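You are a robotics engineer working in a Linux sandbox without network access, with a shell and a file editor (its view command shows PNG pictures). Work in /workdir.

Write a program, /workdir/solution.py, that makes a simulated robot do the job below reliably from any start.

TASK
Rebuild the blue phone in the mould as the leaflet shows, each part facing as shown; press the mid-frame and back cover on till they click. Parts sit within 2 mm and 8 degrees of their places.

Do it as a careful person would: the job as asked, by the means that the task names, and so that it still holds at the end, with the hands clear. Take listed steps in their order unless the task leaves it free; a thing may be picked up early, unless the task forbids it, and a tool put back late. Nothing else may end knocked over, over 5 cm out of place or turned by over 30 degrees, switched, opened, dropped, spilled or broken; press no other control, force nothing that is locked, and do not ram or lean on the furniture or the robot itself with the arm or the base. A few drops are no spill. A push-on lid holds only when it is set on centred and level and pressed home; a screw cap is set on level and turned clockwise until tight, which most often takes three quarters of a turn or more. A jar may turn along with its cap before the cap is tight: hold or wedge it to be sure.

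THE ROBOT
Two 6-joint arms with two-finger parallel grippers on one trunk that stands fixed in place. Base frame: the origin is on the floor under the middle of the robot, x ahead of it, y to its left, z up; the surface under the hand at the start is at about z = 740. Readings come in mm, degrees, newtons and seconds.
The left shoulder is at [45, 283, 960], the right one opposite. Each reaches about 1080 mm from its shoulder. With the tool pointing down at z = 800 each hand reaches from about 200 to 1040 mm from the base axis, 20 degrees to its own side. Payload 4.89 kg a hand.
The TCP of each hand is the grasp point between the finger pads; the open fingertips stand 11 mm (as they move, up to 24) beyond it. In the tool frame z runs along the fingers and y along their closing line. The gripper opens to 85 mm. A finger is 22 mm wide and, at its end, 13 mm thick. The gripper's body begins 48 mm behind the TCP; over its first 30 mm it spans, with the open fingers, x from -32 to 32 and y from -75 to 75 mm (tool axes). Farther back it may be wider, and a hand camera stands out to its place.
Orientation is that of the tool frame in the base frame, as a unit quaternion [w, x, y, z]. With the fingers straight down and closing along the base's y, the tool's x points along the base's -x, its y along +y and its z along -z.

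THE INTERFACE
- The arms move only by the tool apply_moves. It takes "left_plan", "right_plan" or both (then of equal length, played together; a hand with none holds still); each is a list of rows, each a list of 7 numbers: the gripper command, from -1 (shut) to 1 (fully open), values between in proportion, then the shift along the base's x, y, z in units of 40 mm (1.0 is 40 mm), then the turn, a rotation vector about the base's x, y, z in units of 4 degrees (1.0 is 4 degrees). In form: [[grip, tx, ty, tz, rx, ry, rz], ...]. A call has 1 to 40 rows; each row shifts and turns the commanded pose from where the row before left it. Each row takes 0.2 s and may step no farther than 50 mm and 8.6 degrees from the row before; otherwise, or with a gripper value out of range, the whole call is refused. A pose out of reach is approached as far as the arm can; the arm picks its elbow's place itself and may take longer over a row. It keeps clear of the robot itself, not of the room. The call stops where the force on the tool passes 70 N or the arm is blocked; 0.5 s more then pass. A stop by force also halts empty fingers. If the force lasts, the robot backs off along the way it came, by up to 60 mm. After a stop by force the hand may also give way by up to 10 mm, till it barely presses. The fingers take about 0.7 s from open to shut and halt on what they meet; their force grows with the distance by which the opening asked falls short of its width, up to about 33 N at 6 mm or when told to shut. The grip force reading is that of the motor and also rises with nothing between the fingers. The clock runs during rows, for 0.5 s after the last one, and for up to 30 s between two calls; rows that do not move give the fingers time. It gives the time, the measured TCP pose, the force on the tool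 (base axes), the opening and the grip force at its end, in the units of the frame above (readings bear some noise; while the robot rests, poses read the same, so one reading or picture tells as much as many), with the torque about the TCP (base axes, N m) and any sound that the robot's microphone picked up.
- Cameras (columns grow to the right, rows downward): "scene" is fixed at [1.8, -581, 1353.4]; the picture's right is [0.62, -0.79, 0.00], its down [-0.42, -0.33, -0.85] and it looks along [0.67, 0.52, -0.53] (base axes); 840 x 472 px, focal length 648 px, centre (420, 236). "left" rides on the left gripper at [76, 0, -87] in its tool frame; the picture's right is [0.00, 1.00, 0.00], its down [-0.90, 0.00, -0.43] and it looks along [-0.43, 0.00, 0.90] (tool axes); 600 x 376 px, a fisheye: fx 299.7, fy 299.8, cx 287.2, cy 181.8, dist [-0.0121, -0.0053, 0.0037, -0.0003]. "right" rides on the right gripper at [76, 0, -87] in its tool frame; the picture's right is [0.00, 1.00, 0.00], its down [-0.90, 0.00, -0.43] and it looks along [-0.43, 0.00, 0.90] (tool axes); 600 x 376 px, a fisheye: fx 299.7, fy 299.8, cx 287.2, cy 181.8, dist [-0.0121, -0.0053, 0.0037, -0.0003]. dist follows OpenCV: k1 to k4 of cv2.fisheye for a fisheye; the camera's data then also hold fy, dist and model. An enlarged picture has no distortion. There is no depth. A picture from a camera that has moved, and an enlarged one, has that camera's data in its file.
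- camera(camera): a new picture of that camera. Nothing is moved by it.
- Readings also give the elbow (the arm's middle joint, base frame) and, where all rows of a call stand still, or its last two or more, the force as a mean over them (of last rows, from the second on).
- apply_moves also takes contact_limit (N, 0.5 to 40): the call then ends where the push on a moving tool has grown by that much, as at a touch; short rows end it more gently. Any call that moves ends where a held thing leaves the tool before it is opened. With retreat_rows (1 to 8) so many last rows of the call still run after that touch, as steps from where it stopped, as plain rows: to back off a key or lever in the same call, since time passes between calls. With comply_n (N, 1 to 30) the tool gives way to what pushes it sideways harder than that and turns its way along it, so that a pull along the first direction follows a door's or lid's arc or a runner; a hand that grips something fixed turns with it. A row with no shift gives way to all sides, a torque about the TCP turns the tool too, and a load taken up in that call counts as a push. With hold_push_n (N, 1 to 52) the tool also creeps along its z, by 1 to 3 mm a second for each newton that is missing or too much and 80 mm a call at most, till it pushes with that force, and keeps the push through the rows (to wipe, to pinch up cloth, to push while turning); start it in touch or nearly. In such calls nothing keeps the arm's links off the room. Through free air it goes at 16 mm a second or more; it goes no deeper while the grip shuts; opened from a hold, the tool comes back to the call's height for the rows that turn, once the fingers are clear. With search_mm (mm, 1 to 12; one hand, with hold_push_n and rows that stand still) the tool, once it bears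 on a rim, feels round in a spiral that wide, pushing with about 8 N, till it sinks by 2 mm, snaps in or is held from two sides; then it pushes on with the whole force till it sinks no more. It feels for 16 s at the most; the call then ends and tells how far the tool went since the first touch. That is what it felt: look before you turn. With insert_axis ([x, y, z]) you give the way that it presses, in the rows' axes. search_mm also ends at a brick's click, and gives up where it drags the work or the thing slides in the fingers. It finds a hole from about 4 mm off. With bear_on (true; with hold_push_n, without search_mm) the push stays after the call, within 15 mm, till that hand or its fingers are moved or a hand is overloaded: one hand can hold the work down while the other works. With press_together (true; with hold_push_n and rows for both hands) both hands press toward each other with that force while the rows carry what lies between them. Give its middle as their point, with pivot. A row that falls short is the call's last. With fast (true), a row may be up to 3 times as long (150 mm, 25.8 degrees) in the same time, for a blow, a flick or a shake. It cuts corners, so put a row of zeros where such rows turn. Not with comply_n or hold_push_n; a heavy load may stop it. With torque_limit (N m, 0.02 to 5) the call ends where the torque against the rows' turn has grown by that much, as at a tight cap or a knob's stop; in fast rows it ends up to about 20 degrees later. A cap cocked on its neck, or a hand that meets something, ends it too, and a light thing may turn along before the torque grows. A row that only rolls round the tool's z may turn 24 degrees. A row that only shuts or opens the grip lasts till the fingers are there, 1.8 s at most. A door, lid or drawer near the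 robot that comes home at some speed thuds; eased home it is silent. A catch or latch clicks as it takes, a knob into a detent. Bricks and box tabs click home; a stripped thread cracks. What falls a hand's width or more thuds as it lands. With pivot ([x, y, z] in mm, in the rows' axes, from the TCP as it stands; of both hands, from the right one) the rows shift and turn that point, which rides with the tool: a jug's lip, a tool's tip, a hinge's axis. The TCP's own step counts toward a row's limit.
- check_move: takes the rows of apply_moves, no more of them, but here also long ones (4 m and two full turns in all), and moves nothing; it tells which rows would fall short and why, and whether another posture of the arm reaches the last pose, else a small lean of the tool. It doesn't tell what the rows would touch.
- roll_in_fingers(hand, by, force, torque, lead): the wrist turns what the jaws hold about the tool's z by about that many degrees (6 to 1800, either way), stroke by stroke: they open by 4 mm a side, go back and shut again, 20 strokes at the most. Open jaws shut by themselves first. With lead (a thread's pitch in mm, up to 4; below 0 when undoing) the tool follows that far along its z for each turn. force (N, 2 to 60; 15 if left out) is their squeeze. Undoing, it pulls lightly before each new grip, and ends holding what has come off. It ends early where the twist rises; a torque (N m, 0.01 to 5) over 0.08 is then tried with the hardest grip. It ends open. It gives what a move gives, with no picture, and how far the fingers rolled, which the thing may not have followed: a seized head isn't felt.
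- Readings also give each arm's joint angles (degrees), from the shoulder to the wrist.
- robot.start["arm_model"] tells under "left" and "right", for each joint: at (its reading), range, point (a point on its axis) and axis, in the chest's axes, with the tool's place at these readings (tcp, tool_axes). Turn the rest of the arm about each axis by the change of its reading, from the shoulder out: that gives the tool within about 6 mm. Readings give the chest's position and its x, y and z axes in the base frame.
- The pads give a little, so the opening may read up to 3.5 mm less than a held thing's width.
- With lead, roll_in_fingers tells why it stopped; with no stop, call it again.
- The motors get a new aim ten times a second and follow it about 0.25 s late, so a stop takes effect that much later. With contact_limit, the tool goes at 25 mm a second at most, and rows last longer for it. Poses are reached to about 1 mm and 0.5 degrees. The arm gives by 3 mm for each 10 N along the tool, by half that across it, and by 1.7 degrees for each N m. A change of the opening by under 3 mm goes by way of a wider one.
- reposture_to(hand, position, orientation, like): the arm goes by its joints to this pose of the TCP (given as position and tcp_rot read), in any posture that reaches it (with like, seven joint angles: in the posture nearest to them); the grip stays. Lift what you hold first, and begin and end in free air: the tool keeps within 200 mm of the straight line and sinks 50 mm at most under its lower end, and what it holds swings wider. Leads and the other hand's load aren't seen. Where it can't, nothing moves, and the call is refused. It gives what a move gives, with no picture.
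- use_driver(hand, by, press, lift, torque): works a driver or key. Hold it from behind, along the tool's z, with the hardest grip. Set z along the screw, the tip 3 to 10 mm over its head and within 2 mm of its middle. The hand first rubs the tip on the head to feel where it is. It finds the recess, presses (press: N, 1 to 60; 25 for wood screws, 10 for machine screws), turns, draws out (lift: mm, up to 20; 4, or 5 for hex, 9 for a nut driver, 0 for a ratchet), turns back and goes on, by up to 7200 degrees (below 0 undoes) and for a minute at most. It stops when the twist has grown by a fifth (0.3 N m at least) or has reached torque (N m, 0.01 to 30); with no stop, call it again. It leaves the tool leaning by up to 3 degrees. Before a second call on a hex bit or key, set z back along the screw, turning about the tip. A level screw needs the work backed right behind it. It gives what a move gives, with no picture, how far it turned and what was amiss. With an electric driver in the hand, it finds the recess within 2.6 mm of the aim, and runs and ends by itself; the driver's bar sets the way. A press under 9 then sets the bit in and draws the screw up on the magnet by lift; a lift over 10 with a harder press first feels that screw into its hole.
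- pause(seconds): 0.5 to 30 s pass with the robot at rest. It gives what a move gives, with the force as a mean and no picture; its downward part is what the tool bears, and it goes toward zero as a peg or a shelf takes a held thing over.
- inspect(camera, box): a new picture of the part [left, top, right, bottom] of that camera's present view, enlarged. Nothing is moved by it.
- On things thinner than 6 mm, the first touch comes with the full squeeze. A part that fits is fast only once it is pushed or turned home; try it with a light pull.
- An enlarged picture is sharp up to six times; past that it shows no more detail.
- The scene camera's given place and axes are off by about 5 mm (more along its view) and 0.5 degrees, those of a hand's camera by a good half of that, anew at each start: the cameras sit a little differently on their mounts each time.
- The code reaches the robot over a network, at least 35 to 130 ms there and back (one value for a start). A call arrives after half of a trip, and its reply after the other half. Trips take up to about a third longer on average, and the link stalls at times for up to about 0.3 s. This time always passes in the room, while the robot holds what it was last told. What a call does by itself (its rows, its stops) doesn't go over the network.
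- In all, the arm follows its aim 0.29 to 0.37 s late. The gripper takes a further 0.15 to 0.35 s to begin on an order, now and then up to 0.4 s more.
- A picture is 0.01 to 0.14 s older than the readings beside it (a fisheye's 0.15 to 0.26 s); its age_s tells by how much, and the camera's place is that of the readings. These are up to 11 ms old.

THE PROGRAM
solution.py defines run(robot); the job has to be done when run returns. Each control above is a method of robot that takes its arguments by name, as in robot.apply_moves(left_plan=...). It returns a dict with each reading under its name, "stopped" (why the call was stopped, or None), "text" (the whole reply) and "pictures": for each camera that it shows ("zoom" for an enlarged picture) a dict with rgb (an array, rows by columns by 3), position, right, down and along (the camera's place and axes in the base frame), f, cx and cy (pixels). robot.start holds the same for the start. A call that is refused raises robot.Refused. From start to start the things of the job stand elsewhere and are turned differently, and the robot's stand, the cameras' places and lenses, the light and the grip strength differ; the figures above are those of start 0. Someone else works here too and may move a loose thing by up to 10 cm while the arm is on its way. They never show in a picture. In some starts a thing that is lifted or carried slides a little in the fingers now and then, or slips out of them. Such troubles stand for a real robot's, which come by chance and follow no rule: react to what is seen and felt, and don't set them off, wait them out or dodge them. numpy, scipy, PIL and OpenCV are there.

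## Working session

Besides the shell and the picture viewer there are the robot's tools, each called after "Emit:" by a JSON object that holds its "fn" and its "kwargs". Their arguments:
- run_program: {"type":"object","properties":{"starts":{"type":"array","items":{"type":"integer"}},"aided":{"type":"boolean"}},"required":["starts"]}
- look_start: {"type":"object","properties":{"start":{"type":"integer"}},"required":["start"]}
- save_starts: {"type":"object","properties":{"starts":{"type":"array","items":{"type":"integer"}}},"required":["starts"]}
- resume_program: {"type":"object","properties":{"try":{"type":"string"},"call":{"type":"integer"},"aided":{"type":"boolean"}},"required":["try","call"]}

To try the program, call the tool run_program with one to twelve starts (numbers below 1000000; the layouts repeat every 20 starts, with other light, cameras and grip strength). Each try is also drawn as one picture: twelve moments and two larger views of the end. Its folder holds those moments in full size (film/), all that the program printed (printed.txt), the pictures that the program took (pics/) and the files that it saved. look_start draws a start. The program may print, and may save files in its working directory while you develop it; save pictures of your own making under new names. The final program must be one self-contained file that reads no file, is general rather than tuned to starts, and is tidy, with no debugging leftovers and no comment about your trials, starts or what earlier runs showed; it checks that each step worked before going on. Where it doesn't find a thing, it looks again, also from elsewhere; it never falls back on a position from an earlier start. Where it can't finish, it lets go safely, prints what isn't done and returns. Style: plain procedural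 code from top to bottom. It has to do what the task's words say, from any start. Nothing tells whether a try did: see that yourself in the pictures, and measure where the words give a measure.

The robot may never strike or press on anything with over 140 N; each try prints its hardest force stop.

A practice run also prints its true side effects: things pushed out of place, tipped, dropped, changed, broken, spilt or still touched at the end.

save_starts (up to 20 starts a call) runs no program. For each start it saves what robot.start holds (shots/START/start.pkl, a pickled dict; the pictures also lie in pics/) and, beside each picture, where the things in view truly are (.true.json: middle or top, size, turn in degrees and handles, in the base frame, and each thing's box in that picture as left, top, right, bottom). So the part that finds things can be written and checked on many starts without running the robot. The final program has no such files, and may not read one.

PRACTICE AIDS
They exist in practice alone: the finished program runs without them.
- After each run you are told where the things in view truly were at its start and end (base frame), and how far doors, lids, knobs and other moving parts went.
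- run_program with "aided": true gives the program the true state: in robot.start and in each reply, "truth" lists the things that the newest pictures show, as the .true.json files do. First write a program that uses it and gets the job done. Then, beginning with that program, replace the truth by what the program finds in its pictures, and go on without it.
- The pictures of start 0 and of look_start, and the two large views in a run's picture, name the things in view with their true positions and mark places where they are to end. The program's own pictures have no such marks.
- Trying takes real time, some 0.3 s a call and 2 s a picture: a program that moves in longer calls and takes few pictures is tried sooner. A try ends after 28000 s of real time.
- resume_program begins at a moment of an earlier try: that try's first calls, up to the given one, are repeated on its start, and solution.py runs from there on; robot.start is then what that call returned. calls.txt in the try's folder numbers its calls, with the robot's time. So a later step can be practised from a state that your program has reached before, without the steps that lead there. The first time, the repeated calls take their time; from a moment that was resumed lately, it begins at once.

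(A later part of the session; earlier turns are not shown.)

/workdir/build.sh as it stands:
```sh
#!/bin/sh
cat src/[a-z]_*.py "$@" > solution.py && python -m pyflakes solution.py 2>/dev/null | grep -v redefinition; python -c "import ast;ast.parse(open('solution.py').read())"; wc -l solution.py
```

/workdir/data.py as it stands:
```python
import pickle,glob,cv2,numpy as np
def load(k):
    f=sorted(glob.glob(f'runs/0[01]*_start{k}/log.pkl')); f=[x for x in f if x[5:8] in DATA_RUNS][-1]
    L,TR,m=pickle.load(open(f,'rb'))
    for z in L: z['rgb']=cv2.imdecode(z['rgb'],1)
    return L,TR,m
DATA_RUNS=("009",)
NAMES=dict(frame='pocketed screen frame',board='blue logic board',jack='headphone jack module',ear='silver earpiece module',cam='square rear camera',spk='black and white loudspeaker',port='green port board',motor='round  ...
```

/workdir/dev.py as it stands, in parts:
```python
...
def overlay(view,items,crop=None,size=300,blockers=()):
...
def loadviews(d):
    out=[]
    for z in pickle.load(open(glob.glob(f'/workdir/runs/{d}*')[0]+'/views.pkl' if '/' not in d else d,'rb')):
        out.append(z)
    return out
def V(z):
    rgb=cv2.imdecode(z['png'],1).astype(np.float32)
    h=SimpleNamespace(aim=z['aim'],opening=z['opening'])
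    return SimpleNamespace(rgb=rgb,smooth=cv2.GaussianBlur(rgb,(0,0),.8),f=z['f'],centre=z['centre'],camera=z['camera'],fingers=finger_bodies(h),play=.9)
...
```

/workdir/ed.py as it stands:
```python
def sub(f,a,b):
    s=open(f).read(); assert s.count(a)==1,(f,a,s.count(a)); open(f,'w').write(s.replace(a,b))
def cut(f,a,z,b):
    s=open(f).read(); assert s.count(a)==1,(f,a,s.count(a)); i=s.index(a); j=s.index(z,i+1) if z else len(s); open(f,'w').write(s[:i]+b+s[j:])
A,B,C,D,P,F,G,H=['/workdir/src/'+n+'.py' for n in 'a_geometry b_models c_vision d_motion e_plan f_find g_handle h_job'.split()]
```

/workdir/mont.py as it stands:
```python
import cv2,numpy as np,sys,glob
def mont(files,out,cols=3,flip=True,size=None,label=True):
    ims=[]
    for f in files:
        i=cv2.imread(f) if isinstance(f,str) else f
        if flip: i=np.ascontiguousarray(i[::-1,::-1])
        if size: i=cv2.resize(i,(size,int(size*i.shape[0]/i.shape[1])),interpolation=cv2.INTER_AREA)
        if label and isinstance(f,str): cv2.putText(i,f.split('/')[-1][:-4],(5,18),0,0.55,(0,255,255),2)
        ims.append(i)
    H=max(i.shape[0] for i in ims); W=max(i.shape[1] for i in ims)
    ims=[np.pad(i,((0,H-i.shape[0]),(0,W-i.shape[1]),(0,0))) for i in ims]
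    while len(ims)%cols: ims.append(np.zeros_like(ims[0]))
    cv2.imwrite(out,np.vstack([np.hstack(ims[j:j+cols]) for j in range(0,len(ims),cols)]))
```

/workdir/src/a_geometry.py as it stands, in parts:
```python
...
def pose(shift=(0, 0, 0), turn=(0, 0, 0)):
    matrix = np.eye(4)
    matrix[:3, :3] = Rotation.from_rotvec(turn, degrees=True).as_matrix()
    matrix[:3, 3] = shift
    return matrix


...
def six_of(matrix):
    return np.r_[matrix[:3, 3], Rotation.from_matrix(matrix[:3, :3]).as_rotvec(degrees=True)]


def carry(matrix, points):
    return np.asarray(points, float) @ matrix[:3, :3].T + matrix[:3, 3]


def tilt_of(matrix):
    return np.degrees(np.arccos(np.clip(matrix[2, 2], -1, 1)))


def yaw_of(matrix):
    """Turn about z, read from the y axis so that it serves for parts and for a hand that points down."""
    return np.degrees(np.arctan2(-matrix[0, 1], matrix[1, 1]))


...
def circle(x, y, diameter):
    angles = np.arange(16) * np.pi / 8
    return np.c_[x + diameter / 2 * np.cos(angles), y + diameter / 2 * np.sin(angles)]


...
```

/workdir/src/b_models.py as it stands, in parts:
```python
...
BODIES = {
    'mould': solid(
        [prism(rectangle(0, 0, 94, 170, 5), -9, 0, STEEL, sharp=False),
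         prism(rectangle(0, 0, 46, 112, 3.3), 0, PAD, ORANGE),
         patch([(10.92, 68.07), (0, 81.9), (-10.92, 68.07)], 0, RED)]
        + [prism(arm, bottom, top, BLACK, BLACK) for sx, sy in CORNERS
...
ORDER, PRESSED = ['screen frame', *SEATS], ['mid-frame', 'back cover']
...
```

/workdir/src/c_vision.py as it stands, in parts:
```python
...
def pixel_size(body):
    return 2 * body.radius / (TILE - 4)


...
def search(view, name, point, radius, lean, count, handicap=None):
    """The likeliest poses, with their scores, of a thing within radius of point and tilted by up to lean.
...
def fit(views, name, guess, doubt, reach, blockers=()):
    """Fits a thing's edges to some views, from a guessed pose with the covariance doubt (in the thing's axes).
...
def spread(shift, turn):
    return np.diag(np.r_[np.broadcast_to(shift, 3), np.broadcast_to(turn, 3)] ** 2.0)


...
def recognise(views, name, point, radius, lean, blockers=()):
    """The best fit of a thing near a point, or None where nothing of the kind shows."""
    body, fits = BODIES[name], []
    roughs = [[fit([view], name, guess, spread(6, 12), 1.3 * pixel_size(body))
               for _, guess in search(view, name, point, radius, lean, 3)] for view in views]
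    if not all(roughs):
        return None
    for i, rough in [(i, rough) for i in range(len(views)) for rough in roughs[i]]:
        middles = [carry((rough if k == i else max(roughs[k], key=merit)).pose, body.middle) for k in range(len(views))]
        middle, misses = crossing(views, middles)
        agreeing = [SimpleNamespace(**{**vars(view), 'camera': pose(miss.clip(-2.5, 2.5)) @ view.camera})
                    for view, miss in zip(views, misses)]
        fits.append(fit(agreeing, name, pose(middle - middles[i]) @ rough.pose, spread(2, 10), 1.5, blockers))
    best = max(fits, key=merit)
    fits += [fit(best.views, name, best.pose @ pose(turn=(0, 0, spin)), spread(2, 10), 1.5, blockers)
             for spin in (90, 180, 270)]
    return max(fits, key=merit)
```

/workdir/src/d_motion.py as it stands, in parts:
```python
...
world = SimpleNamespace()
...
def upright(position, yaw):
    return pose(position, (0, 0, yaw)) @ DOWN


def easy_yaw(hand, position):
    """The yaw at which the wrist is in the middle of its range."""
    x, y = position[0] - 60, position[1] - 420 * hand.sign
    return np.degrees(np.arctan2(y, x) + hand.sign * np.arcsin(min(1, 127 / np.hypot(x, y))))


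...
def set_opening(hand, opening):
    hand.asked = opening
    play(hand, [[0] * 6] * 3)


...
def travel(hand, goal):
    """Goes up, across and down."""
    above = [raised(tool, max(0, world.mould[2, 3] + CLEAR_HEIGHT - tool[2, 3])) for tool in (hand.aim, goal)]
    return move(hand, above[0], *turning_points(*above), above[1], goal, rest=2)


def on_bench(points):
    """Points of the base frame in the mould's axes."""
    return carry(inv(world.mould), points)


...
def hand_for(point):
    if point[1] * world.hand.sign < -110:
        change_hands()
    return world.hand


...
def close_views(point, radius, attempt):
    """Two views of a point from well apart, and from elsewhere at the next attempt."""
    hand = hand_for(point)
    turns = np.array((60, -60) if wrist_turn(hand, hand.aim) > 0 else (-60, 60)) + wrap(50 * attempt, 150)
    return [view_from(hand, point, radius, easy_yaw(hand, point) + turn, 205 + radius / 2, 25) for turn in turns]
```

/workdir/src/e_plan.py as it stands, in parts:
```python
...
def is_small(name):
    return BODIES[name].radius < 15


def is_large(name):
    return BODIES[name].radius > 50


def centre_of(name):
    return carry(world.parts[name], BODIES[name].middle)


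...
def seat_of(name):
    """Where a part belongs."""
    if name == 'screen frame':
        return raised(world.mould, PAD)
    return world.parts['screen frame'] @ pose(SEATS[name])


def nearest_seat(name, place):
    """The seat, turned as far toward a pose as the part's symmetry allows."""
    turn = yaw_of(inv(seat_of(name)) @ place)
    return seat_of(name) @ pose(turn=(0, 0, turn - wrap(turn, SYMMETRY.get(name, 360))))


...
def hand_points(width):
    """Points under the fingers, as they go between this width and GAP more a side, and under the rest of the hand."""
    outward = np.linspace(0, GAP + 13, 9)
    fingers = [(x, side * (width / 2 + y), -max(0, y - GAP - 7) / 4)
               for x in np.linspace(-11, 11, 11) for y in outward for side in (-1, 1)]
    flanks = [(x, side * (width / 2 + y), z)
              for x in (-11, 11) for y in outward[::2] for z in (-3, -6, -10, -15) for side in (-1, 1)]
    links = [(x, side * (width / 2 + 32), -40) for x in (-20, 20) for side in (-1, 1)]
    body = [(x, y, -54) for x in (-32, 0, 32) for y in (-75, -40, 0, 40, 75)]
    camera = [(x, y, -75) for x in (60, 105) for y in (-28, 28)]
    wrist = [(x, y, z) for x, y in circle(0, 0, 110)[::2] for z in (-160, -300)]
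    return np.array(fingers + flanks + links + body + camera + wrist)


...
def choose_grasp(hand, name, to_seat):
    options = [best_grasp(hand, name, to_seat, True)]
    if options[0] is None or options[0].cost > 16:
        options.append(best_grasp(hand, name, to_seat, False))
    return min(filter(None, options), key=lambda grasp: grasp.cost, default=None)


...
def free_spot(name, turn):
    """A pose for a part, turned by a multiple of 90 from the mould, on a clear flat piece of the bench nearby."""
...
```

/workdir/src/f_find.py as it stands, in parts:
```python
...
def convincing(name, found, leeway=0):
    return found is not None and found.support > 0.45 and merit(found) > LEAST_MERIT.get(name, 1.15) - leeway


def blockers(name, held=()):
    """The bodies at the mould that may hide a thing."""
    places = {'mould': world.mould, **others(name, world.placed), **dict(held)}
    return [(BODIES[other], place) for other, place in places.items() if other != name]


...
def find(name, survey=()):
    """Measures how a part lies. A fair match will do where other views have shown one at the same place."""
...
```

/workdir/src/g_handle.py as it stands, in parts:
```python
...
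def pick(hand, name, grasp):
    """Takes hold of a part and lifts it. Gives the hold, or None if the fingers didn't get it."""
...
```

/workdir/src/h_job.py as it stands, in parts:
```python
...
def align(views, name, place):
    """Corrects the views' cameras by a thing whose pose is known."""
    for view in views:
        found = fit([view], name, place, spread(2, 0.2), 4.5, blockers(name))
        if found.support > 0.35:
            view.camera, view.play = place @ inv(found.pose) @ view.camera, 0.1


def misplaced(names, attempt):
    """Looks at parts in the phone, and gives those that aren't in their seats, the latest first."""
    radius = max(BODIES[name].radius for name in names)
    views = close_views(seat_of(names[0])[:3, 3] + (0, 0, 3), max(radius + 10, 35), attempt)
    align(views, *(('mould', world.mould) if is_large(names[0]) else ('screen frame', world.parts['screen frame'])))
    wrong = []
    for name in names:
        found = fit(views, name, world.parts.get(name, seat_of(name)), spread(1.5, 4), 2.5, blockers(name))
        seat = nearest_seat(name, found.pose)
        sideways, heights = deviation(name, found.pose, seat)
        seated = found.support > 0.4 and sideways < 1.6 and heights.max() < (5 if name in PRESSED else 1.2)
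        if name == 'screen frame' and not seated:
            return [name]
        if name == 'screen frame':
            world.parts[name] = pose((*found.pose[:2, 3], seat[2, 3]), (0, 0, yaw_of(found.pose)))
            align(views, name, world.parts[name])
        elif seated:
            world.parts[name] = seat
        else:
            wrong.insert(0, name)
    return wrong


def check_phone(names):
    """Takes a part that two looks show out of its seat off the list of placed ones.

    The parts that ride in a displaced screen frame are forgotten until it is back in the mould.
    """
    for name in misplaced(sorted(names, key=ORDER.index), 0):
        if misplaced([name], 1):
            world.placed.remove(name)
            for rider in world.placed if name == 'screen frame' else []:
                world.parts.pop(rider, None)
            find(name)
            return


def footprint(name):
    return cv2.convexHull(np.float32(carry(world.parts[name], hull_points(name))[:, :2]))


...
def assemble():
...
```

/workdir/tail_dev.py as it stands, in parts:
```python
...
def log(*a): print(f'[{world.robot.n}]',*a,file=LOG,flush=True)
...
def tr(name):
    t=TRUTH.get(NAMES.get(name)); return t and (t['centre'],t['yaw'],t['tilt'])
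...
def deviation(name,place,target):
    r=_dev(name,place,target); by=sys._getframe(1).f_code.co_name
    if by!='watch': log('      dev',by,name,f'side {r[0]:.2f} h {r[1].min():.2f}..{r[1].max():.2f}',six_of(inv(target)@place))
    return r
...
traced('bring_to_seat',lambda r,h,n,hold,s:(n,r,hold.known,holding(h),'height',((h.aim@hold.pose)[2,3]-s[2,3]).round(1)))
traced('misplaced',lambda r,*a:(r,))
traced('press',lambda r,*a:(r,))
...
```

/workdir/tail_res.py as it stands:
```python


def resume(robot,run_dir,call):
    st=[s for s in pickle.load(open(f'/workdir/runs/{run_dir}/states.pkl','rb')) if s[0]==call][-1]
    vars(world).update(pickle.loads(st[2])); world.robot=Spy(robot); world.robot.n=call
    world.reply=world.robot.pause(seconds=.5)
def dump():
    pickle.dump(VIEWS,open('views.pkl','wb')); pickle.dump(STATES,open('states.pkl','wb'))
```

View /workdir/v/a.png

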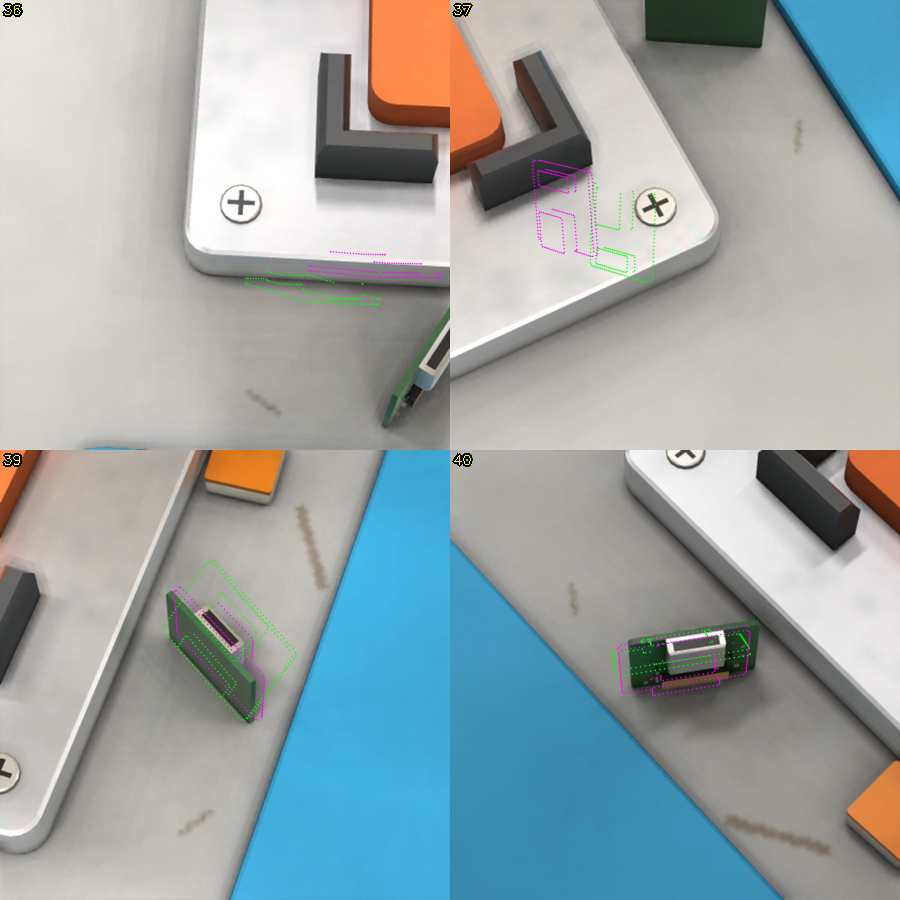

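```bash
cd /workdir; cat > t15.py <<'E'
from dev import *
L=loadviews('026_start9')
z=L[39]; world.mould=z['mould']; world.parts=z['parts']; world.placed=z['placed']
views=[V(L[39]),V(L[40])]; name='port board'
r=recognise(views,name,z['point'],22,180,blockers(name))
print(r.support,r.colour,carry(r.pose,BODIES[name].middle),yaw_of(r.pose),tilt_of(r.pose))
for reach in (1.5,2.5,4):
    q=r
    for k in range(3):
        q=fit(r.views,name,q.pose,spread(2,10),reach,blockers(name)); print(reach,q.support,q.colour,carry(q.pose,BODIES[name].middle),yaw_of(q.pose),tilt_of(q.pose))
ims=[]
for v in views:
    for sc,g in search(v,name,z['point'],22,180,3):
        f=fit([v],name,g,spread(6,12),1.3*pixel_size(BODIES[name])); print(sc,f.support,f.colour,carry(f.pose,BODIES[name].middle),yaw_of(f.pose),tilt_of(f.pose))
        ims.append(overlay(v,[(name,f.pose)],size=300))
mont(ims,'v/a.png',3)
E
python t15.py
```

```text
0.555646288556423 0.3609574030295075 [445.24 -64.7  748.57] -85.05135518988664 89.86119327530318
1.5 0.5647295305906929 0.33287431212431845 [445.01 -64.48 747.91] -101.04907440910776 89.81695000073223
1.5 0.8936835573151367 0.4040736375645063 [444.92 -64.4  747.68] -104.41807145684872 89.88523821995085
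1.5 0.894664256954862 0.4041714014318005 [444.91 -64.39 747.65] -105.9595629393398 89.88486081434027
2.5 0.8935715349701648 0.40410651620956095 [444.94 -64.42 747.74] -105.71154425677582 89.8863284638653
2.5 0.8941316064721323 0.4041307354888134 [444.91 -64.39 747.65] -106.22501771439698 89.88470307985848
2.5 0.8941589910062235 0.4041305729737929 [444.91 -64.39 747.64] -106.35475253814012 89.88406302054968
4 0.893794351448508 0.4040994353991284 [444.94 -64.42 747.74] -106.21364785384316 89.8865178969987
4 0.8941099147152227 0.4041704046696186 [444.91 -64.39 747.65] -106.54570314289406 89.88454686766977
4 0.8941768145711433 0.40418115448794634 [444.91 -64.39 747.64] -106.61909940824934 89.88355359238679
0.45559340715408325 0.2923166341800818 -0.15147291165852755 [438.13 -46.93 737.17] -100.8659901589143 84.0649069620697
0.44010549783706665 0.2890870111344153 -0.16676927725715096 [444.94 -47.98 740.16] 90.7936333811903 86.24463706671666
0.42547041177749634 0.4053509327267798 0.24770451456899742 [449.38 -65.   741.61] -24.091909736838772 75.43975870402768
0.5593832731246948 0.8967374807576393 0.6680774579001805 [445.19 -63.39 748.08] -74.45765755866408 89.8392221227919
0.535188615322113 0.25338747543693513 0.1014413372324649 [434.48 -44.1  739.65] 125.36654481035136 70.11614534557587
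0.5326486229896545 0.25021448891429166 0.15689595770826825 [442.46 -45.72 743.51] -101.55696021320445 76.3033556206553
```

View /workdir/v/a.png

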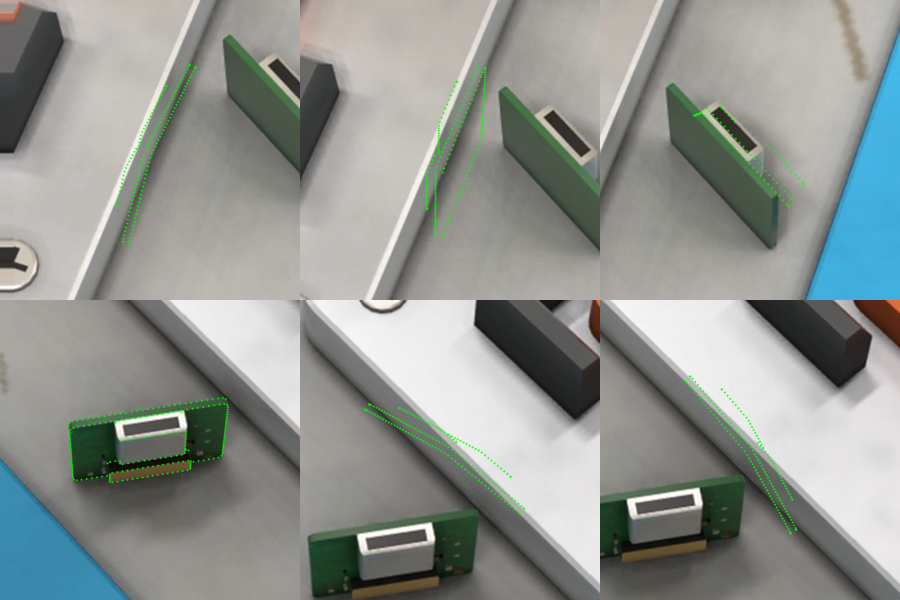

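```bash
cd /workdir; python - <<'E'
from ed import *
sub(C,"""    best = max(fits, key=merit)
    fits += [fit(best.views, name, best.pose @ pose(turn=(0, 0, spin)), spread(2, 10), 1.5, blockers)
             for spin in (90, 180, 270)]
""","""    best = max(fits, key=merit)
    fits += [fit(best.views, name, best.pose @ pose(turn=(0, 0, spin)), spread(2, 10), reach, blockers)
             for spin, reach in ((0, 3), (90, 1.5), (180, 1.5), (270, 1.5))]
""")
E
cat > x3.py <<'E'


_bring=bring_to_seat; BIASED=set(); RNG=np.random.default_rng(1)
def bring_to_seat(hand,name,hold,seat):
    if name not in BIASED and name not in PRESSED:
        BIASED.add(name); a=RNG.uniform(0,7); b=pose((1.8*np.cos(a),1.8*np.sin(a),0),(0,0,RNG.normal()*(4 if is_small(name) else .7))); log('BIAS',six_of(b)); seat=seat@b
    return _bring(hand,name,hold,seat)
def run(robot):
    resume(robot,'022_start9',103)
    try:
        for name in ['jack','earpiece','camera','port board']:
            for k in range(1):
                hand=hand_for(centre_of(name)); g=choose_grasp(hand,name,False)
                hold=pick(hand,name,g)
                if hold is None: find(name); continue
                p=carry(world.mould,(*on_bench(free_spot(name,0)[:3,3])[:2].clip((-300,-80),(300,60)),0)); tool=upright((p[0]+20,p[1],743+52+10*k),easy_yaw(hand,p))@pose(turn=(0,50,0))
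                travel(hand,tool); set_opening(hand,30); world.robot.pause(seconds=1)
                world.parts[name]=pose((p[0],p[1],743))
                find(name)
                t=tr(name); log('DROPPED',name,t)
                if t[2]>60: break
        log('ASSEMBLE')
        assemble(); print('done')
    except Trouble as e: print(e)
    finally: dump(); log('END',[(n,tr(n)) for n in ORDER])
E
./build.sh tail_dev.py tail_res.py x3.py
```

```text
1565 solution.py
```

Emit:
{"fn": "resume_program", "kwargs": {"try": "022_start9", "call": 103, "aided": true}}

```text
start 9: the program ran to its end; ended at 1332 s after 500 calls; force stops 0; side effects: none; picture: runs/027_start9/film.png
truly, at the start (base frame, mm): pocketed screen frame middle [405.0, 313.0, 743.0], turned -113.0 degrees; blue logic board middle [487.0, -169.0, 752.0], turned 36.0 degrees; headphone jack module middle [633.0, -189.0, 742.0], turned 0.0 degrees; silver earpiece module middle [401.0, -281.0, 742.0], turned 113.0 degrees; square rear camera middle [588.0, -156.0, 746.0], turned -43.0 degrees; black and white loudspeaker middle [645.0, -14.0, 742.0], turned -50.0 degrees; green port board middle [350.0, -193.0, 742.0], turned 126.0 degrees; round vibration motor middle [545.0, -140.0, 745.0], turned -45.0 degrees; yellow-banded battery middle [600.0, 79.0, 749.0], turned 178.0 degrees; small mid-frame middle [343.0, 99.0, 745.0], turned -173.0 degrees; blue back cover middle [468.0, 107.0, 753.0], turned -74.0 degrees; leaflet middle [774.0, -76.0, 873.0], turned -91.0 degrees; label feeder middle [411.0, -440.0, 777.0], turned -90.0 degrees; label middle [371.0, -440.0, 815.0], turned -90.0 degrees; orange narrow plug middle [427.0, 418.0, 743.0], turned -90.0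 degrees; orange wide plug middle [427.0, 482.0, 744.0], turned -90.0 degrees
truly, at the end (base frame, mm): pocketed screen frame middle [490.0, 1.0, 759.0], turned -90.0 degrees; blue logic board middle [518.0, 0.0, 761.0], turned -89.0 degrees; square rear camera middle [540.0, -18.0, 762.0], turned -90.0 degrees; green port board middle [442.0, -2.0, 761.0], turned -89.0 degrees; round vibration motor middle [440.0, -19.0, 761.0], turned -14.0 degrees; yellow-banded battery middle [478.0, 0.0, 761.0], turned -90.0 degrees; small mid-frame middle [490.0, 1.0, 762.0], turned -90.0 degrees; blue back cover middle [490.0, 1.0, 763.0], turned -90.0 degrees; leaflet middle [785.0, -77.0, 873.0], turned -89.0 degrees; white narrow plug middle [427.0, 548.0, 743.0], turned -90.0 degrees; orange wide plug middle [427.0, 482.0, 744.0], turned -90.0 degrees; orange narrow plug middle [427.0, 418.0, 743.0], turned -90.0 degrees; orange test lead middle [321.0, 450.0, 742.0]; wiring chart middle [773.0, 640.0, 873.0], turned -90.0 degrees; label feeder middle [411.0, -440.0, 777.0], turned -90.0 degrees
truly, parts that move: mailer left back ear turns from 90 (shut) to 0 (open) degrees: 0 at the start, 0 to 0 on the way, 0 at the end; mailer left lid wing turns from 90 (shut) to 0 (open) degrees: 0 at the start, 0 to 0 on the way, 0 at the end; mailer left wall top turns from 90 (shut) to 0 (open) degrees: 0 at the start, 0 to 0 on the way, 0 at the end; mailer left inner wall turns from 90 (shut) to 0 (open) degrees: 0 at the start, 0 to 0 on the way, 0 at the end; mailer left outer wall turns from 90 (shut) to 0 (open) degrees: -0 at the start, -0 to -0 on the way, -0 at the end
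done
```

```bash
cd /workdir; grep -v -E "^\[[0-9]+\] +(dev|watch|touch|stop touch|approach|bring_to_seat v|misplaced v|align)" runs/027_start9/log.txt | cut -c1-230 | sed -n '/ASSEMBLE/,$p' | head -150; grep DROPPED runs/027_start9/log.txt
```

```text
[181] ASSEMBLE
[181] ==== move_part screen frame True clock 467.5
[182] choose_grasp left screen frame ('width 56.0 pitch 0.0 slide 0.0 rise 0.0 bite 4.0 length 18.9 grounded 1.0 cramp 0.0 leaflet 0.0 flush 1.0 cost 1.7', 'direct', 'wrist -26 lean 0')
[185]     hover v 26 screen frame s0.94 c0.79 [ 0.47  0.   -0.11  0.29  0.12 -0.08] ([405.0, 313.0, 743.0], -113.0, 0)
[191] pick screen frame (np.True_, array([  0.5 ,  -0.11,   0.36,   0.22,  -0.23, -89.99])) 53.00000000000006 56.0 9.4
[191] BIAS [-1.63 -0.77  0.    0.    0.    0.58]
[194]    stop bring_to_seat g stopped in row 6 (left hand): the force on the tool changed by as much as was asked; the commanded pose now li [0.4, 0.3, -0.2]
[195] bring_to_seat screen frame True True True height 0.5
[201] misplaced []
[201] ==== move_part logic board True clock 515.8
[202] choose_grasp right logic board ('width 49.6 pitch 0.0 slide 6.7 rise 0.5 bite 3.4 length 14.9 grounded 1.0 cramp 0.0 leaflet 0.0 flush 0.0 cost 4.8', 'direct', 'wrist 111 lean 14')
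[205]     hover v 33 logic board s0.65 c0.87 [-0.53  0.52 -0.43 -1.1  -0.55  0.12] ([487.0, -169.0, 752.0], 36.0, 15)
[211] pick logic board (True, array([  7.6 ,   0.11,  -0.43,   0.53,   1.22, -90.18])) 46.600000000000136 49.8 9.4
[211] BIAS [ 0.96  1.52  0.    0.    0.   -0.91]
[215] bring_to_seat logic board True True True height 2.8
[221] misplaced ['logic board']
[225] misplaced ['logic board']
[229]   recognise v 42 logic board s0.80 c0.87 [518.4    0.28 761.27] yaw -91.5 tilt 6.7 ([518.0, 0.0, 762.0], -92.0, 5)
[229] find logic board [518.4    0.28 761.89] yaw -91.5 tilt 6.7 ([518.0, 0.0, 762.0], -92.0, 5) cpu 66
[229] ==== move_part logic board True clock 568.3
[229] choose_nudge logic board (array([-0.96, -0.56, -0.  ]), np.float64(1.4), array([0.  , 0.  , 2.77]))
[232]     hover v 44 logic board s0.87 c0.87 [-0.06  0.26 -0.59 -0.25 -0.38 -0.36] ([518.0, 0.0, 762.0], -92.0, 5)
[236] drag_part
[240] misplaced []
[240] ==== move_part camera True clock 590.3
[240] choose_grasp right camera ('width 15.4 pitch 0.0 slide 6.5 rise 0.0 bite 4.0 length 2.0 grounded 1.0 cramp 2.0 leaflet 0.0 flush 0.0 cost 17.2', 'INDIRECT', 'wrist 60 lean 0')
[240] choose_drag right camera ('cost 24.3', array([ -9.02, -15.58,   0.  ]), array([ 0.  , -4.  ,  2.63]))
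[243]     hover v 47 camera s0.67 c0.62 [ 1.72  1.38  0.45 -0.07 -0.02 -0.17] ([528.0, -57.0, 743.0], 54.0, 0)
[248] pick camera (False, array([  6.53,   0.02,   0.88,  -0.  ,   0.  , -30.  ])) 12.376037398481913 16.6 11.4
[250] lay_down camera [  14.38 -123.21   15.34] True
[256]   recognise v 49 camera s0.78 c0.78 [370.81 -21.29 741.6 ] yaw -89.8 tilt 1.1 ([371.0, -22.0, 743.0], -90.0, 0)
[256] find camera [370.74 -21.31 742.63] yaw -89.6 tilt 0.0 ([371.0, -22.0, 743.0], -90.0, 0) cpu 80
[256] ==== move_part camera True clock 629.4
[256] choose_grasp right camera ('width 11.9 pitch 0.0 slide -1.6 rise 0.0 bite 4.0 length 10.2 grounded 1.0 cramp 0.0 leaflet 0.0 flush 1.0 cost 2.9', 'direct', 'wrist -37 lean 0')
[259]     hover v 51 camera s0.82 c0.76 [ 0.08 -0.08  0.06 -0.36  0.26  0.23] ([371.0, -22.0, 743.0], -90.0, 0)
[265] pick camera (np.True_, array([ -1.61,   0.18,   0.  ,   0.18,   0.15, -89.86])) 8.850000000000001 11.9 11.1
[265] BIAS [-1.03  1.47  0.    0.    0.    1.79]
[275] bring_to_seat camera True True True height 2.5
[281] misplaced []
[281] ==== move_part earpiece True clock 668.9
[281] choose_grasp right earpiece ('width 8.6 pitch 135.0 slide -6.0 rise 9.0 bite 3.6 length 9.9 grounded 1.0 cramp 0.0 leaflet 0.0 flush 0.0 cost 27.9', 'INDIRECT', 'wrist 1 lean 46')
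[281] choose_drag right earpiece ('cost 44.1', array([18.  , -0.03,  0.  ]), array([0. , 0. , 2.2]))
[284]     hover v 61 earpiece s0.73 c0.87 [-1.52  0.1   0.2   0.24  0.45 -0.21] ([399.0, -296.0, 742.0], 0.0, 180)
[285] pick earpiece None 13.630000000000052 13.3 0.0
[289]   recognise v 62 earpiece s0.23 c0.40 [ 403.16 -296.15  723.81] yaw -0.5 tilt 54.0 ([399.0, -296.0, 742.0], 0.0, 180)
[289]   recognise v 62 earpiece s0.76 c0.86 [ 399.12 -295.5   741.22] yaw -179.4 tilt 176.9 ([399.0, -296.0, 742.0], 0.0, 180)
[289] find earpiece [ 399.12 -295.5   742.3 ] yaw -179.4 tilt 176.9 ([399.0, -296.0, 742.0], 0.0, 180) cpu 98
[289] ==== move_part earpiece True clock 687.3
[289] choose_grasp right earpiece ('width 8.6 pitch 135.0 slide -9.1 rise 6.0 bite 3.8 length 6.4 grounded 1.0 cramp 0.0 leaflet 0.0 flush 0.0 cost 31.2', 'INDIRECT', 'wrist 1 lean 46')
[289] choose_drag right earpiece ('cost 44.2', array([18.  , -0.03,  0.  ]), array([0.  , 0.  , 2.29]))
[292]     hover v 64 earpiece s0.80 c0.89 [-1.19  0.07  0.01  0.57 -0.19 -0.04] ([399.0, -296.0, 742.0], 0.0, 180)
[293] pick earpiece None 13.63000000000011 14.0 0.0
[297]   recognise v 65 earpiece s0.21 c0.44 [ 397.07 -296.83  723.91] yaw 22.2 tilt 49.0 ([399.0, -296.0, 742.0], 0.0, 180)
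[297]   recognise v 65 earpiece s0.80 c0.85 [ 399.05 -295.66  739.57] yaw 0.7 tilt 179.4 ([399.0, -296.0, 742.0], 0.0, 180)
[297] find earpiece [ 399.05 -295.66  742.04] yaw 0.7 tilt 179.4 ([399.0, -296.0, 742.0], 0.0, 180) cpu 116
[297] ==== move_part earpiece True clock 716.0
[297] choose_grasp right earpiece ('width 14.7 pitch 150.0 slide -6.7 rise 4.0 bite 3.4 length 7.2 grounded 1.0 cramp 0.0 leaflet 0.0 flush 0.0 cost 32.1', 'INDIRECT', 'wrist -88 lean 31')
[297] choose_drag right earpiece ('cost 44.1', array([18.  , -0.03,  0.  ]), array([0.  , 0.  , 2.07]))
[300]     hover v 67 earpiece s0.66 c0.70 [ 0.42  1.98  0.44 -0.07 -0.07 -0.11] ([399.0, -296.0, 742.0], 0.0, 180)
[305] pick earpiece (False, array([  -5.73,    0.03,    1.67,  110.4 , -110.4 ,  -29.58])) 11.670000000000073 14.9 9.2
[307] lay_down earpiece [294.99 -40.91  12.49] True
[313]   recognise v 69 earpiece s0.87 c0.90 [ 433.09 -295.31  741.33] yaw -89.6 tilt 0.4 ([433.0, -295.0, 742.0], 90.0, 0)
[313] find earpiece [ 433.17 -295.33  742.01] yaw -89.6 tilt 0.0 ([433.0, -295.0, 742.0], 90.0, 0) cpu 127
[313] ==== move_part earpiece True clock 775.7
[313] choose_grasp right earpiece ('width 8.6 pitch 0.0 slide 0.0 rise 0.0 bite 4.0 length 13.1 grounded 1.0 cramp 0.0 leaflet 0.0 flush 1.0 cost 5.6', 'direct', 'wrist -89 lean 0')
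[316]     hover v 71 earpiece s0.91 c0.91 [-1.04  0.14 -0.22 -0.02  0.59  0.83] ([433.0, -295.0, 742.0], 90.0, 0)
[322] pick earpiece (np.True_, array([ 0.39,  0.13, -0.  , -0.12,  0.14,  0.07])) 5.630000000000052 9.4 11.0
[322] BIAS [ 1.59 -0.85  0.    0.    0.    2.32]
[326] bring_to_seat earpiece True True True height 5.4
[332] misplaced ['earpiece']
[336] misplaced ['earpiece']
[340]   recognise v 80 earpiece s0.85 c0.84 [542.24   1.79 761.49] yaw 90.7 tilt 10.3 ([541.0, 2.0, 762.0], -89.0, 10)
[340] find earpiece [541.89   1.45 760.41] yaw 94.1 tilt 0.0 ([541.0, 2.0, 762.0], -89.0, 10) cpu 132
[340] ==== move_part earpiece True clock 825.3
[340] choose_nudge earpiece (array([-0.34, -2.31,  0.  ]), np.float64(-4.1), array([0.  , 0.  , 2.01]))
[343]     hover v 82 earpiece s0.49 c0.33 [ 1.26 -0.73  0.04 -0.18  0.15 -3.25] ([541.0, 2.0, 762.0], -89.0, 10)
[347] drag_part
[351] misplaced []
[351] ==== move_part jack True clock 849.8
[351] choose_grasp right jack ('width 9.0 pitch 0.0 slide 0.0 rise 0.0 bite 4.2 length 11.4 grounded 1.0 cramp 0.0 leaflet 0.0 flush 1.0 cost 5.5', 'direct', 'wrist 85 lean 0')
[354]     hover v 85 jack s0.86 c0.94 [ 1.12  1.2   0.02  0.33 -0.02  0.03] ([519.0, -287.0, 742.0], -4.0, 0)
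[360] pick jack (np.True_, array([  0.03,   0.17,  -0.  ,   0.3 ,   0.01, -89.26])) 6.000000000000114 9.1 8.9
[360] BIAS [-1.37 -1.17  0.    0.    0.    1.18]
[370] bring_to_seat jack True True True height 5.0
[376] misplaced []
[376] ==== move_part motor True clock 886.7
[376] choose_grasp right motor ('width 9.5 pitch 0.0 slide 8.4 rise 0.0 bite 3.5 length 2.8 grounded 1.0 cramp 0.0 leaflet 0.0 flush 1.0 cost 3.3', 'direct', 'wrist -18 lean 0')
[379]     hover v 95 motor s0.81 c0.71 [-0.73  1.11  0.07  0.05  0.05 -0.3 ] ([545.0, -140.0, 745.0], -45.0, 0)
[385] pick motor (np.True_, array([  9.05,   0.11,   0.  ,  -0.12,  -0.29, -29.53])) 6.525579542167378 9.5 11.7
[385] BIAS [ 0.96 -1.52  0.    0.    0.    2.19]
[389] bring_to_seat motor True True True height 3.0
[395] misplaced ['motor']
[399] misplaced ['motor']
[403]   recognise v 104 motor s0.86 c0.88 [438.9  -21.19 761.21] yaw 107.2 tilt 17.5 ([439.0, -22.0, 762.0], -13.0, 19)
[403] find motor [438.9  -21.19 761.52] yaw 107.2 tilt 17.5 ([439.0, -22.0, 762.0], -13.0, 19) cpu 144
[403] ==== move_part motor True clock 934.3
[403] choose_nudge motor (array([ 1.02,  2.26, -0.  ]), np.float64(-3.0), array([ 0.  , -2.  ,  3.09]))
[406]     hover v 106 motor s0.89 c0.80 [-0.32 -0.2  -0.02  0.14 -0.4  -0.85] ([439.0, -22.0, 762.0], -13.0, 19)
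[410] drag_part
[414] misplaced []
[414] ==== move_part port board True clock 964.6
[414] choose_grasp right port board ('width 20.6 pitch 150.0 slide -6.6 rise 8.5 bite 1.0 length 10.3 grounded 1.0 cramp 0.0 leaflet 0.0 flush 0.0 cost 38.2', 'INDIRECT', 'wrist 13 lean 31')
[414] choose_drag right port board ('cost 44.3', array([-8.98, 15.6 ,  0.  ]), array([0.  , 0.  , 2.93]))
[417]     hover v 109 port board s0.88 c0.54 [ 1.02 -1.21 -1.22  0.42 -0.02  0.  ] ([393.0, -65.0, 744.0], 135.0, 171)
[422] pick port board (False, array([  -5.7 ,   -0.01,   -0.06,  110.4 , -110.4 ,  -29.58])) 17.60000000000008 20.4 8.4
[424] lay_down port board [ 40.08 -94.72  23.79] False
[430]   recognise v 111 port board s0.85 c0.86 [347.29 -41.72 740.39] yaw 35.8 tilt 0.3 ([347.0, -41.0, 742.0], 36.0, 0)
[430] find port board [347.19 -41.88 741.87] yaw 35.8 tilt 0.0 ([347.0, -41.0, 742.0], 36.0, 0) cpu 163
[430] ==== move_part port board True clock 1007.9
[430] choose_grasp right port board ('width 16.2 pitch 0.0 slide 0.0 rise 0.0 bite 3.7 length 19.0 grounded 1.0 cramp 0.0 leaflet 0.0 flush 1.0 cost 3.1', 'direct', 'wrist -1 lean 0')
[433]     hover v 113 port board s0.95 c0.73 [ 0.32  0.74 -0.19  0.1   0.23  0.04] ([347.0, -41.0, 742.0], 36.0, 0)
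[439] pick port board (np.True_, array([ 0.7 ,  0.11,  0.  ,  0.06, -0.28, -0.44])) 13.200000000000045 16.4 8.1
[439] BIAS [-1.21  1.33  0.    0.    0.   -0.65]
[449] bring_to_seat port board True True True height 2.4
[455] misplaced []
[455] ==== move_part speaker True clock 1046.2
[455] choose_grasp right speaker ('width 15.9 pitch 0.0 slide 1.6 rise 0.0 bite 4.4 length 13.0 grounded 1.0 cramp 0.0 leaflet 16.0 flush 1.0 cost 6.5', 'direct', 'wrist -74 lean 0')
[458]     hover v 123 speaker s0.91 c0.92 [-1.13  0.47  0.04  0.03  0.25  0.09] ([645.0, -14.0, 742.0], -50.0, 0)
[464] pick speaker (np.True_, array([ 1.45,  0.08, -0.  , -0.27, -0.14,  0.36])) 12.86000000000007 16.3 9.7
[464] BIAS [-0.94  1.53  0.    0.    0.    2.4 ]
[470] bring_to_seat speaker True True True height 3.8
[476] misplaced ['speaker']
[480] misplaced ['speaker']
[484]   recognise v 133 speaker s0.79 c0.93 [439.87  18.23 761.35] yaw -85.5 tilt 9.4 ([441.0, 18.0, 762.0], 94.0, 9)
[484] find speaker [439.87  18.23 761.97] yaw -85.5 tilt 9.4 ([441.0, 18.0, 762.0], 94.0, 9) cpu 172
[484] ==== move_part speaker True clock 1098.9
[484] choose_nudge speaker (array([ 3.76, -0.89, -0.  ]), np.float64(-4.5), array([0.  , 0.  , 3.52]))
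[487]     hover v 135 speaker s0.36 c0.46 [-0.49 -1.12  0.07  0.08  0.01  1.07] ([441.0, 18.0, 762.0], 94.0, 9)
[488] drag_part
[492] misplaced ['speaker']
[496] misplaced ['speaker']
[500]   recognise v 140 speaker s0.82 c0.95 [441.72  18.26 761.8 ] yaw -85.5 tilt 8.9 ([441.0, 18.0, 762.0], 94.0, 9)
[500] find speaker [442.15  18.19 760.63] yaw -87.1 tilt 0.0 ([441.0, 18.0, 762.0], 94.0, 9) cpu 184
[500] ==== move_part speaker True clock 1142.6
[500] choose_nudge speaker (array([ 1.1 , -1.26,  0.  ]), np.float64(-3.0), array([0.  , 0.  , 2.23]))
[503]     hover v 142 speaker s0.33 c0.57 [-1.07  1.21  0.05 -0.31 -0.13 -0.  ] ([441.0, 18.0, 762.0], 94.0, 9)
[504] drag_part
[508] misplaced ['speaker']
[512] misplaced ['speaker']
[516]   recognise v 147 speaker s0.85 c0.94 [443.18  17.27 760.99] yaw 94.4 tilt 9.0 ([441.0, 18.0, 762.0], 94.0, 9)
[516] find speaker [443.5   17.02 760.63] yaw 90.8 tilt 0.0 ([441.0, 18.0, 762.0], 94.0, 9) cpu 195
[516] ==== move_part speaker True clock 1180.0
[516] choose_nudge speaker (array([-0.88,  1.11,  0.  ]), np.float64(-0.9), array([0.  , 0.  , 2.23]))
[519]     hover v 149 speaker s0.70 c0.38 [ 1.38  0.05  0.01  0.22 -0.98 -1.6 ] ([441.0, 18.0, 762.0], 94.0, 9)
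[523] drag_part
[527] misplaced []
[527] ==== move_part battery True clock 1207.3
[527] choose_grasp right battery ('width 43.7 pitch 0.0 slide 0.0 rise 0.5 bite 3.7 length 19.9 grounded 0.0 cramp 0.0 leaflet 0.0 flush 0.0 cost 4.5', 'direct', 'wrist -125 lean 18')
[530]     hover v 152 battery s0.58 c0.74 [ 1.18 -1.27 -1.08 -3.48 -0.58 -0.34] ([600.0, 79.0, 749.0], 178.0, 18)
[536] pick battery (True, array([ -0.26,   0.21,   0.31,   1.56,   0.73, -90.19])) 40.650000000000205 44.1 11.2
[127] DROPPED jack ([519.0, -287.0, 742.0], -4.0, 0)
[143] DROPPED earpiece ([399.0, -296.0, 742.0], 0.0, 180)
[159] DROPPED camera ([528.0, -57.0, 743.0], 54.0, 0)
[181] DROPPED port board ([393.0, -65.0, 744.0], 135.0, 171)
```

```bash
cd /workdir; grep -E "misplaced" runs/027_start9/log.txt | grep -E "speaker|earpiece|motor|logic" | awk '$1>="[470]" && $1<="[527]"' | grep -E "speaker" | cut -c1-200; python - <<'E'
from dev import *
for d in ['027_start9','022_start9']:
    L=loadviews(d); last=None
    for i,z in enumerate(L):
        t=z['truth'].get('leaflet')
        if t and (t['centre'],t['yaw'])!=last: last=(t['centre'],t['yaw']); print(d,i,z['call'],z['by'],last,t['tilt'],z['aim'][:3,3],yaw_of(z['aim']))
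E
```

```text
[476]     misplaced v 129 speaker s0.84 c0.91 [-0.16  1.52  1.09  7.38 -1.69  4.28] ([441.0, 18.0, 762.0], 94.0, 9)
[476]       dev misplaced speaker side 1.88 h -0.18..2.32 [-0.11  1.22  1.09  7.38 -1.69  4.28]
[476] misplaced ['speaker']
[480]     misplaced v 131 speaker s0.77 c0.95 [-0.39  1.62  1.07  8.4   0.67  4.4 ] ([441.0, 18.0, 762.0], 94.0, 9)
[480]       dev misplaced speaker side 2.00 h -0.18..2.27 [-0.34  1.31  1.07  8.4   0.67  4.41]
[480] misplaced ['speaker']
[492]     misplaced v 136 speaker s0.85 c0.89 [ 0.15 -1.26  1.09 -7.57  1.51  4.21] ([441.0, 18.0, 762.0], 94.0, 9)
[492]       dev misplaced speaker side 1.89 h -0.19..2.33 [ 0.14 -1.25  1.09 -7.57  1.51  4.2 ]
[492] misplaced ['speaker']
[496]     misplaced v 138 speaker s0.78 c0.94 [ 0.34 -1.31  1.05 -8.33 -0.63  4.39] ([441.0, 18.0, 762.0], 94.0, 9)
[496]       dev misplaced speaker side 1.98 h -0.19..2.23 [ 0.33 -1.31  1.05 -8.33 -0.62  4.39]
[496] misplaced ['speaker']
[508]     misplaced v 143 speaker s0.84 c0.89 [ 0.11 -0.87  1.07 -7.37  1.59  4.17] ([441.0, 18.0, 762.0], 94.0, 9)
[508]       dev misplaced speaker side 1.88 h -0.19..2.29 [ 0.1  -1.24  1.07 -7.37  1.6   4.15]
[508] misplaced ['speaker']
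[512]     misplaced v 145 speaker s0.77 c0.95 [ 0.32 -0.91  1.05 -8.3  -0.59  4.46] ([441.0, 18.0, 762.0], 94.0, 9)
[512]       dev misplaced speaker side 1.96 h -0.17..2.23 [ 0.31 -1.28  1.05 -8.3  -0.59  4.45]
[512] misplaced ['speaker']
[527]     misplaced v 150 speaker s0.92 c0.89 [ 0.25  0.2  -0.23 -0.94  0.06 -0.11] ([442.0, 18.0, 761.0], 89.0, 0)
[527]       dev misplaced speaker side 0.30 h -0.37..-0.10 [ 0.22 -0.19 -0.23 -0.94  0.06 -0.1 ]
027_start9 0 108 hover ([774.0, -76.0, 873.0], -91.0) 0 [ 633.51 -189.52  776.83] -0.019225811951655743
027_start9 3 119 view_from ([785.0, -77.0, 873.0], -89.0) 0 [ 541.99 -305.41  858.19] 60.32668198605274
022_start9 0 3 find_mould ([774.0, -76.0, 873.0], -91.0) 0 [ 497.98    0.32 1075.91] 2.578306717695191e-06
```

View /workdir/runs/027_start9/film.png

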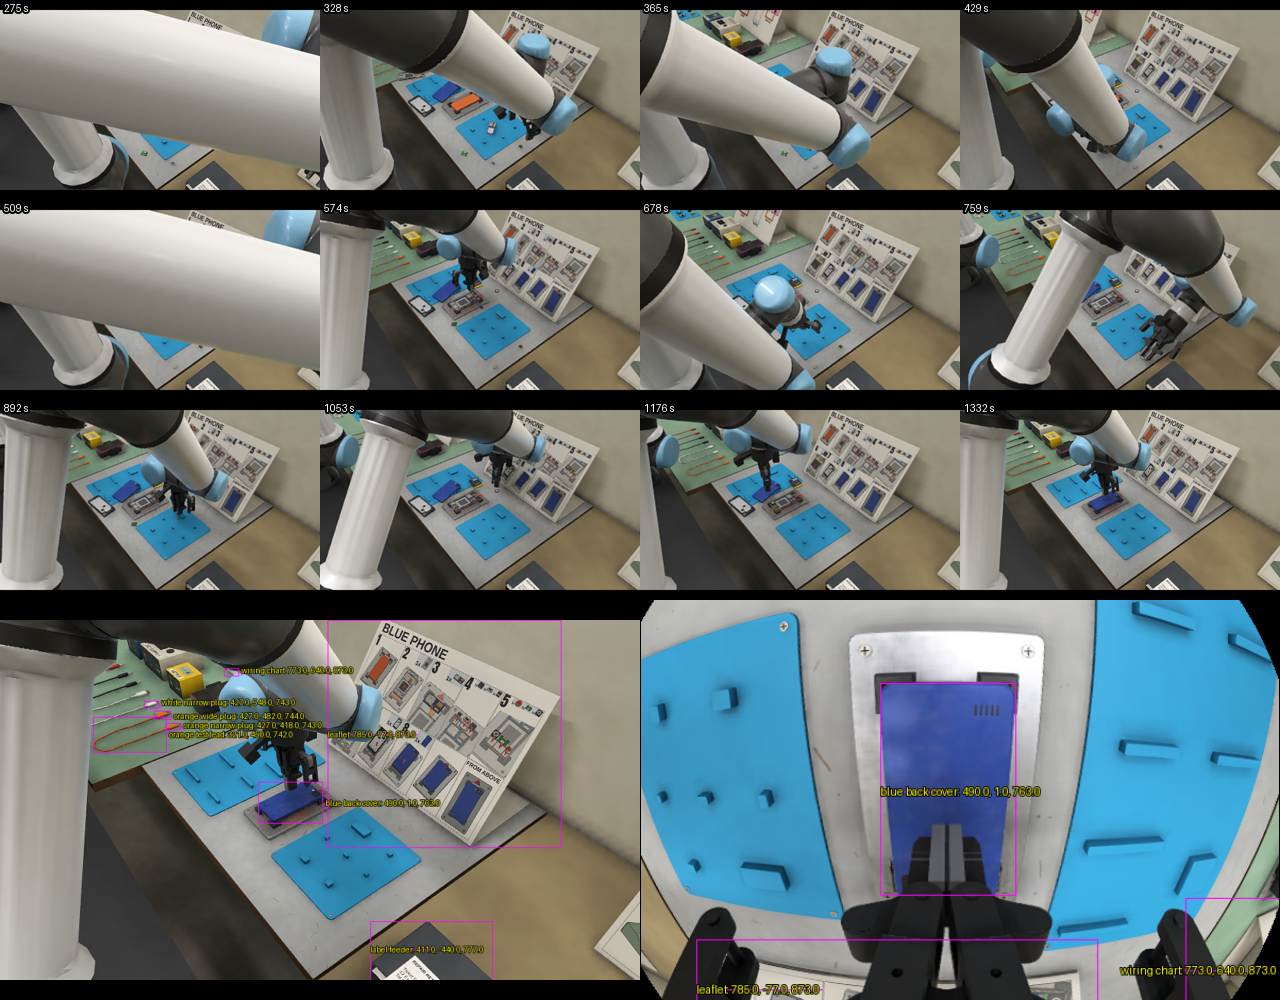

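```bash
cd /workdir; python - <<'E'
from ed import *
sub(P,"wrist = [(x, y, z) for x, y in circle(0, 0, 110)[::2] for z in (-160, -300)]","wrist = [(x, y, z) for z, across in ((-160, 110), (-280, 220)) for x, y in circle(0, 0, across)[::2]]")
cut(H,"def misplaced(","def footprint(",'''def misplaced(names, attempt):
    """Looks at parts in the phone, and gives the fits of those that aren't in their seats, by name."""
    radius = max(BODIES[name].radius for name in names)
    views = close_views(seat_of(names[0])[:3, 3] + (0, 0, 3), max(radius + 10, 35), attempt)
    align(views, *(('mould', world.mould) if is_large(names[0]) else ('screen frame', world.parts['screen frame'])))
    wrong = {}
    for name in names:
        found = fit(views, name, world.parts.get(name, seat_of(name)), spread(1.5, 4), 2.5, blockers(name))
        seat = nearest_seat(name, found.pose)
        sideways, heights = deviation(name, found.pose, seat)
        seated = found.support > 0.4 and sideways < 1.6 and heights.max() < (5 if name in PRESSED else 1.2)
        if name == 'screen frame' and not seated:
            return {name: found}
        if name == 'screen frame':
            world.parts[name] = pose((*found.pose[:2, 3], seat[2, 3]), (0, 0, yaw_of(found.pose)))
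            align(views, name, world.parts[name])
        elif seated:
            world.parts[name] = seat
        else:
            wrong[name] = found
    return wrong


def check_phone(names):
    """Takes the latest part that two looks show out of its seat off the list of placed ones.

    The parts that ride in a displaced screen frame are forgotten until it is back in the mould.
    """
    for name in reversed(misplaced(sorted(names, key=ORDER.index), 0)):
        found = misplaced([name], 1).get(name)
        if found:
            world.placed.remove(name)
            for rider in world.placed if name == 'screen frame' else []:
                world.parts.pop(rider, None)
            if convincing(name, found, -0.2):
                world.parts[name] = found.pose
            else:
                find(name)
            return


''')
E
sed -i "s/traced('misplaced',lambda r,\*a:(r,))/traced('misplaced',lambda r,*a:(list(r),))/" tail_dev.py; ./build.sh tail_dev.py; python --version
```

```text
1536 solution.py
Python 3.13.15
```

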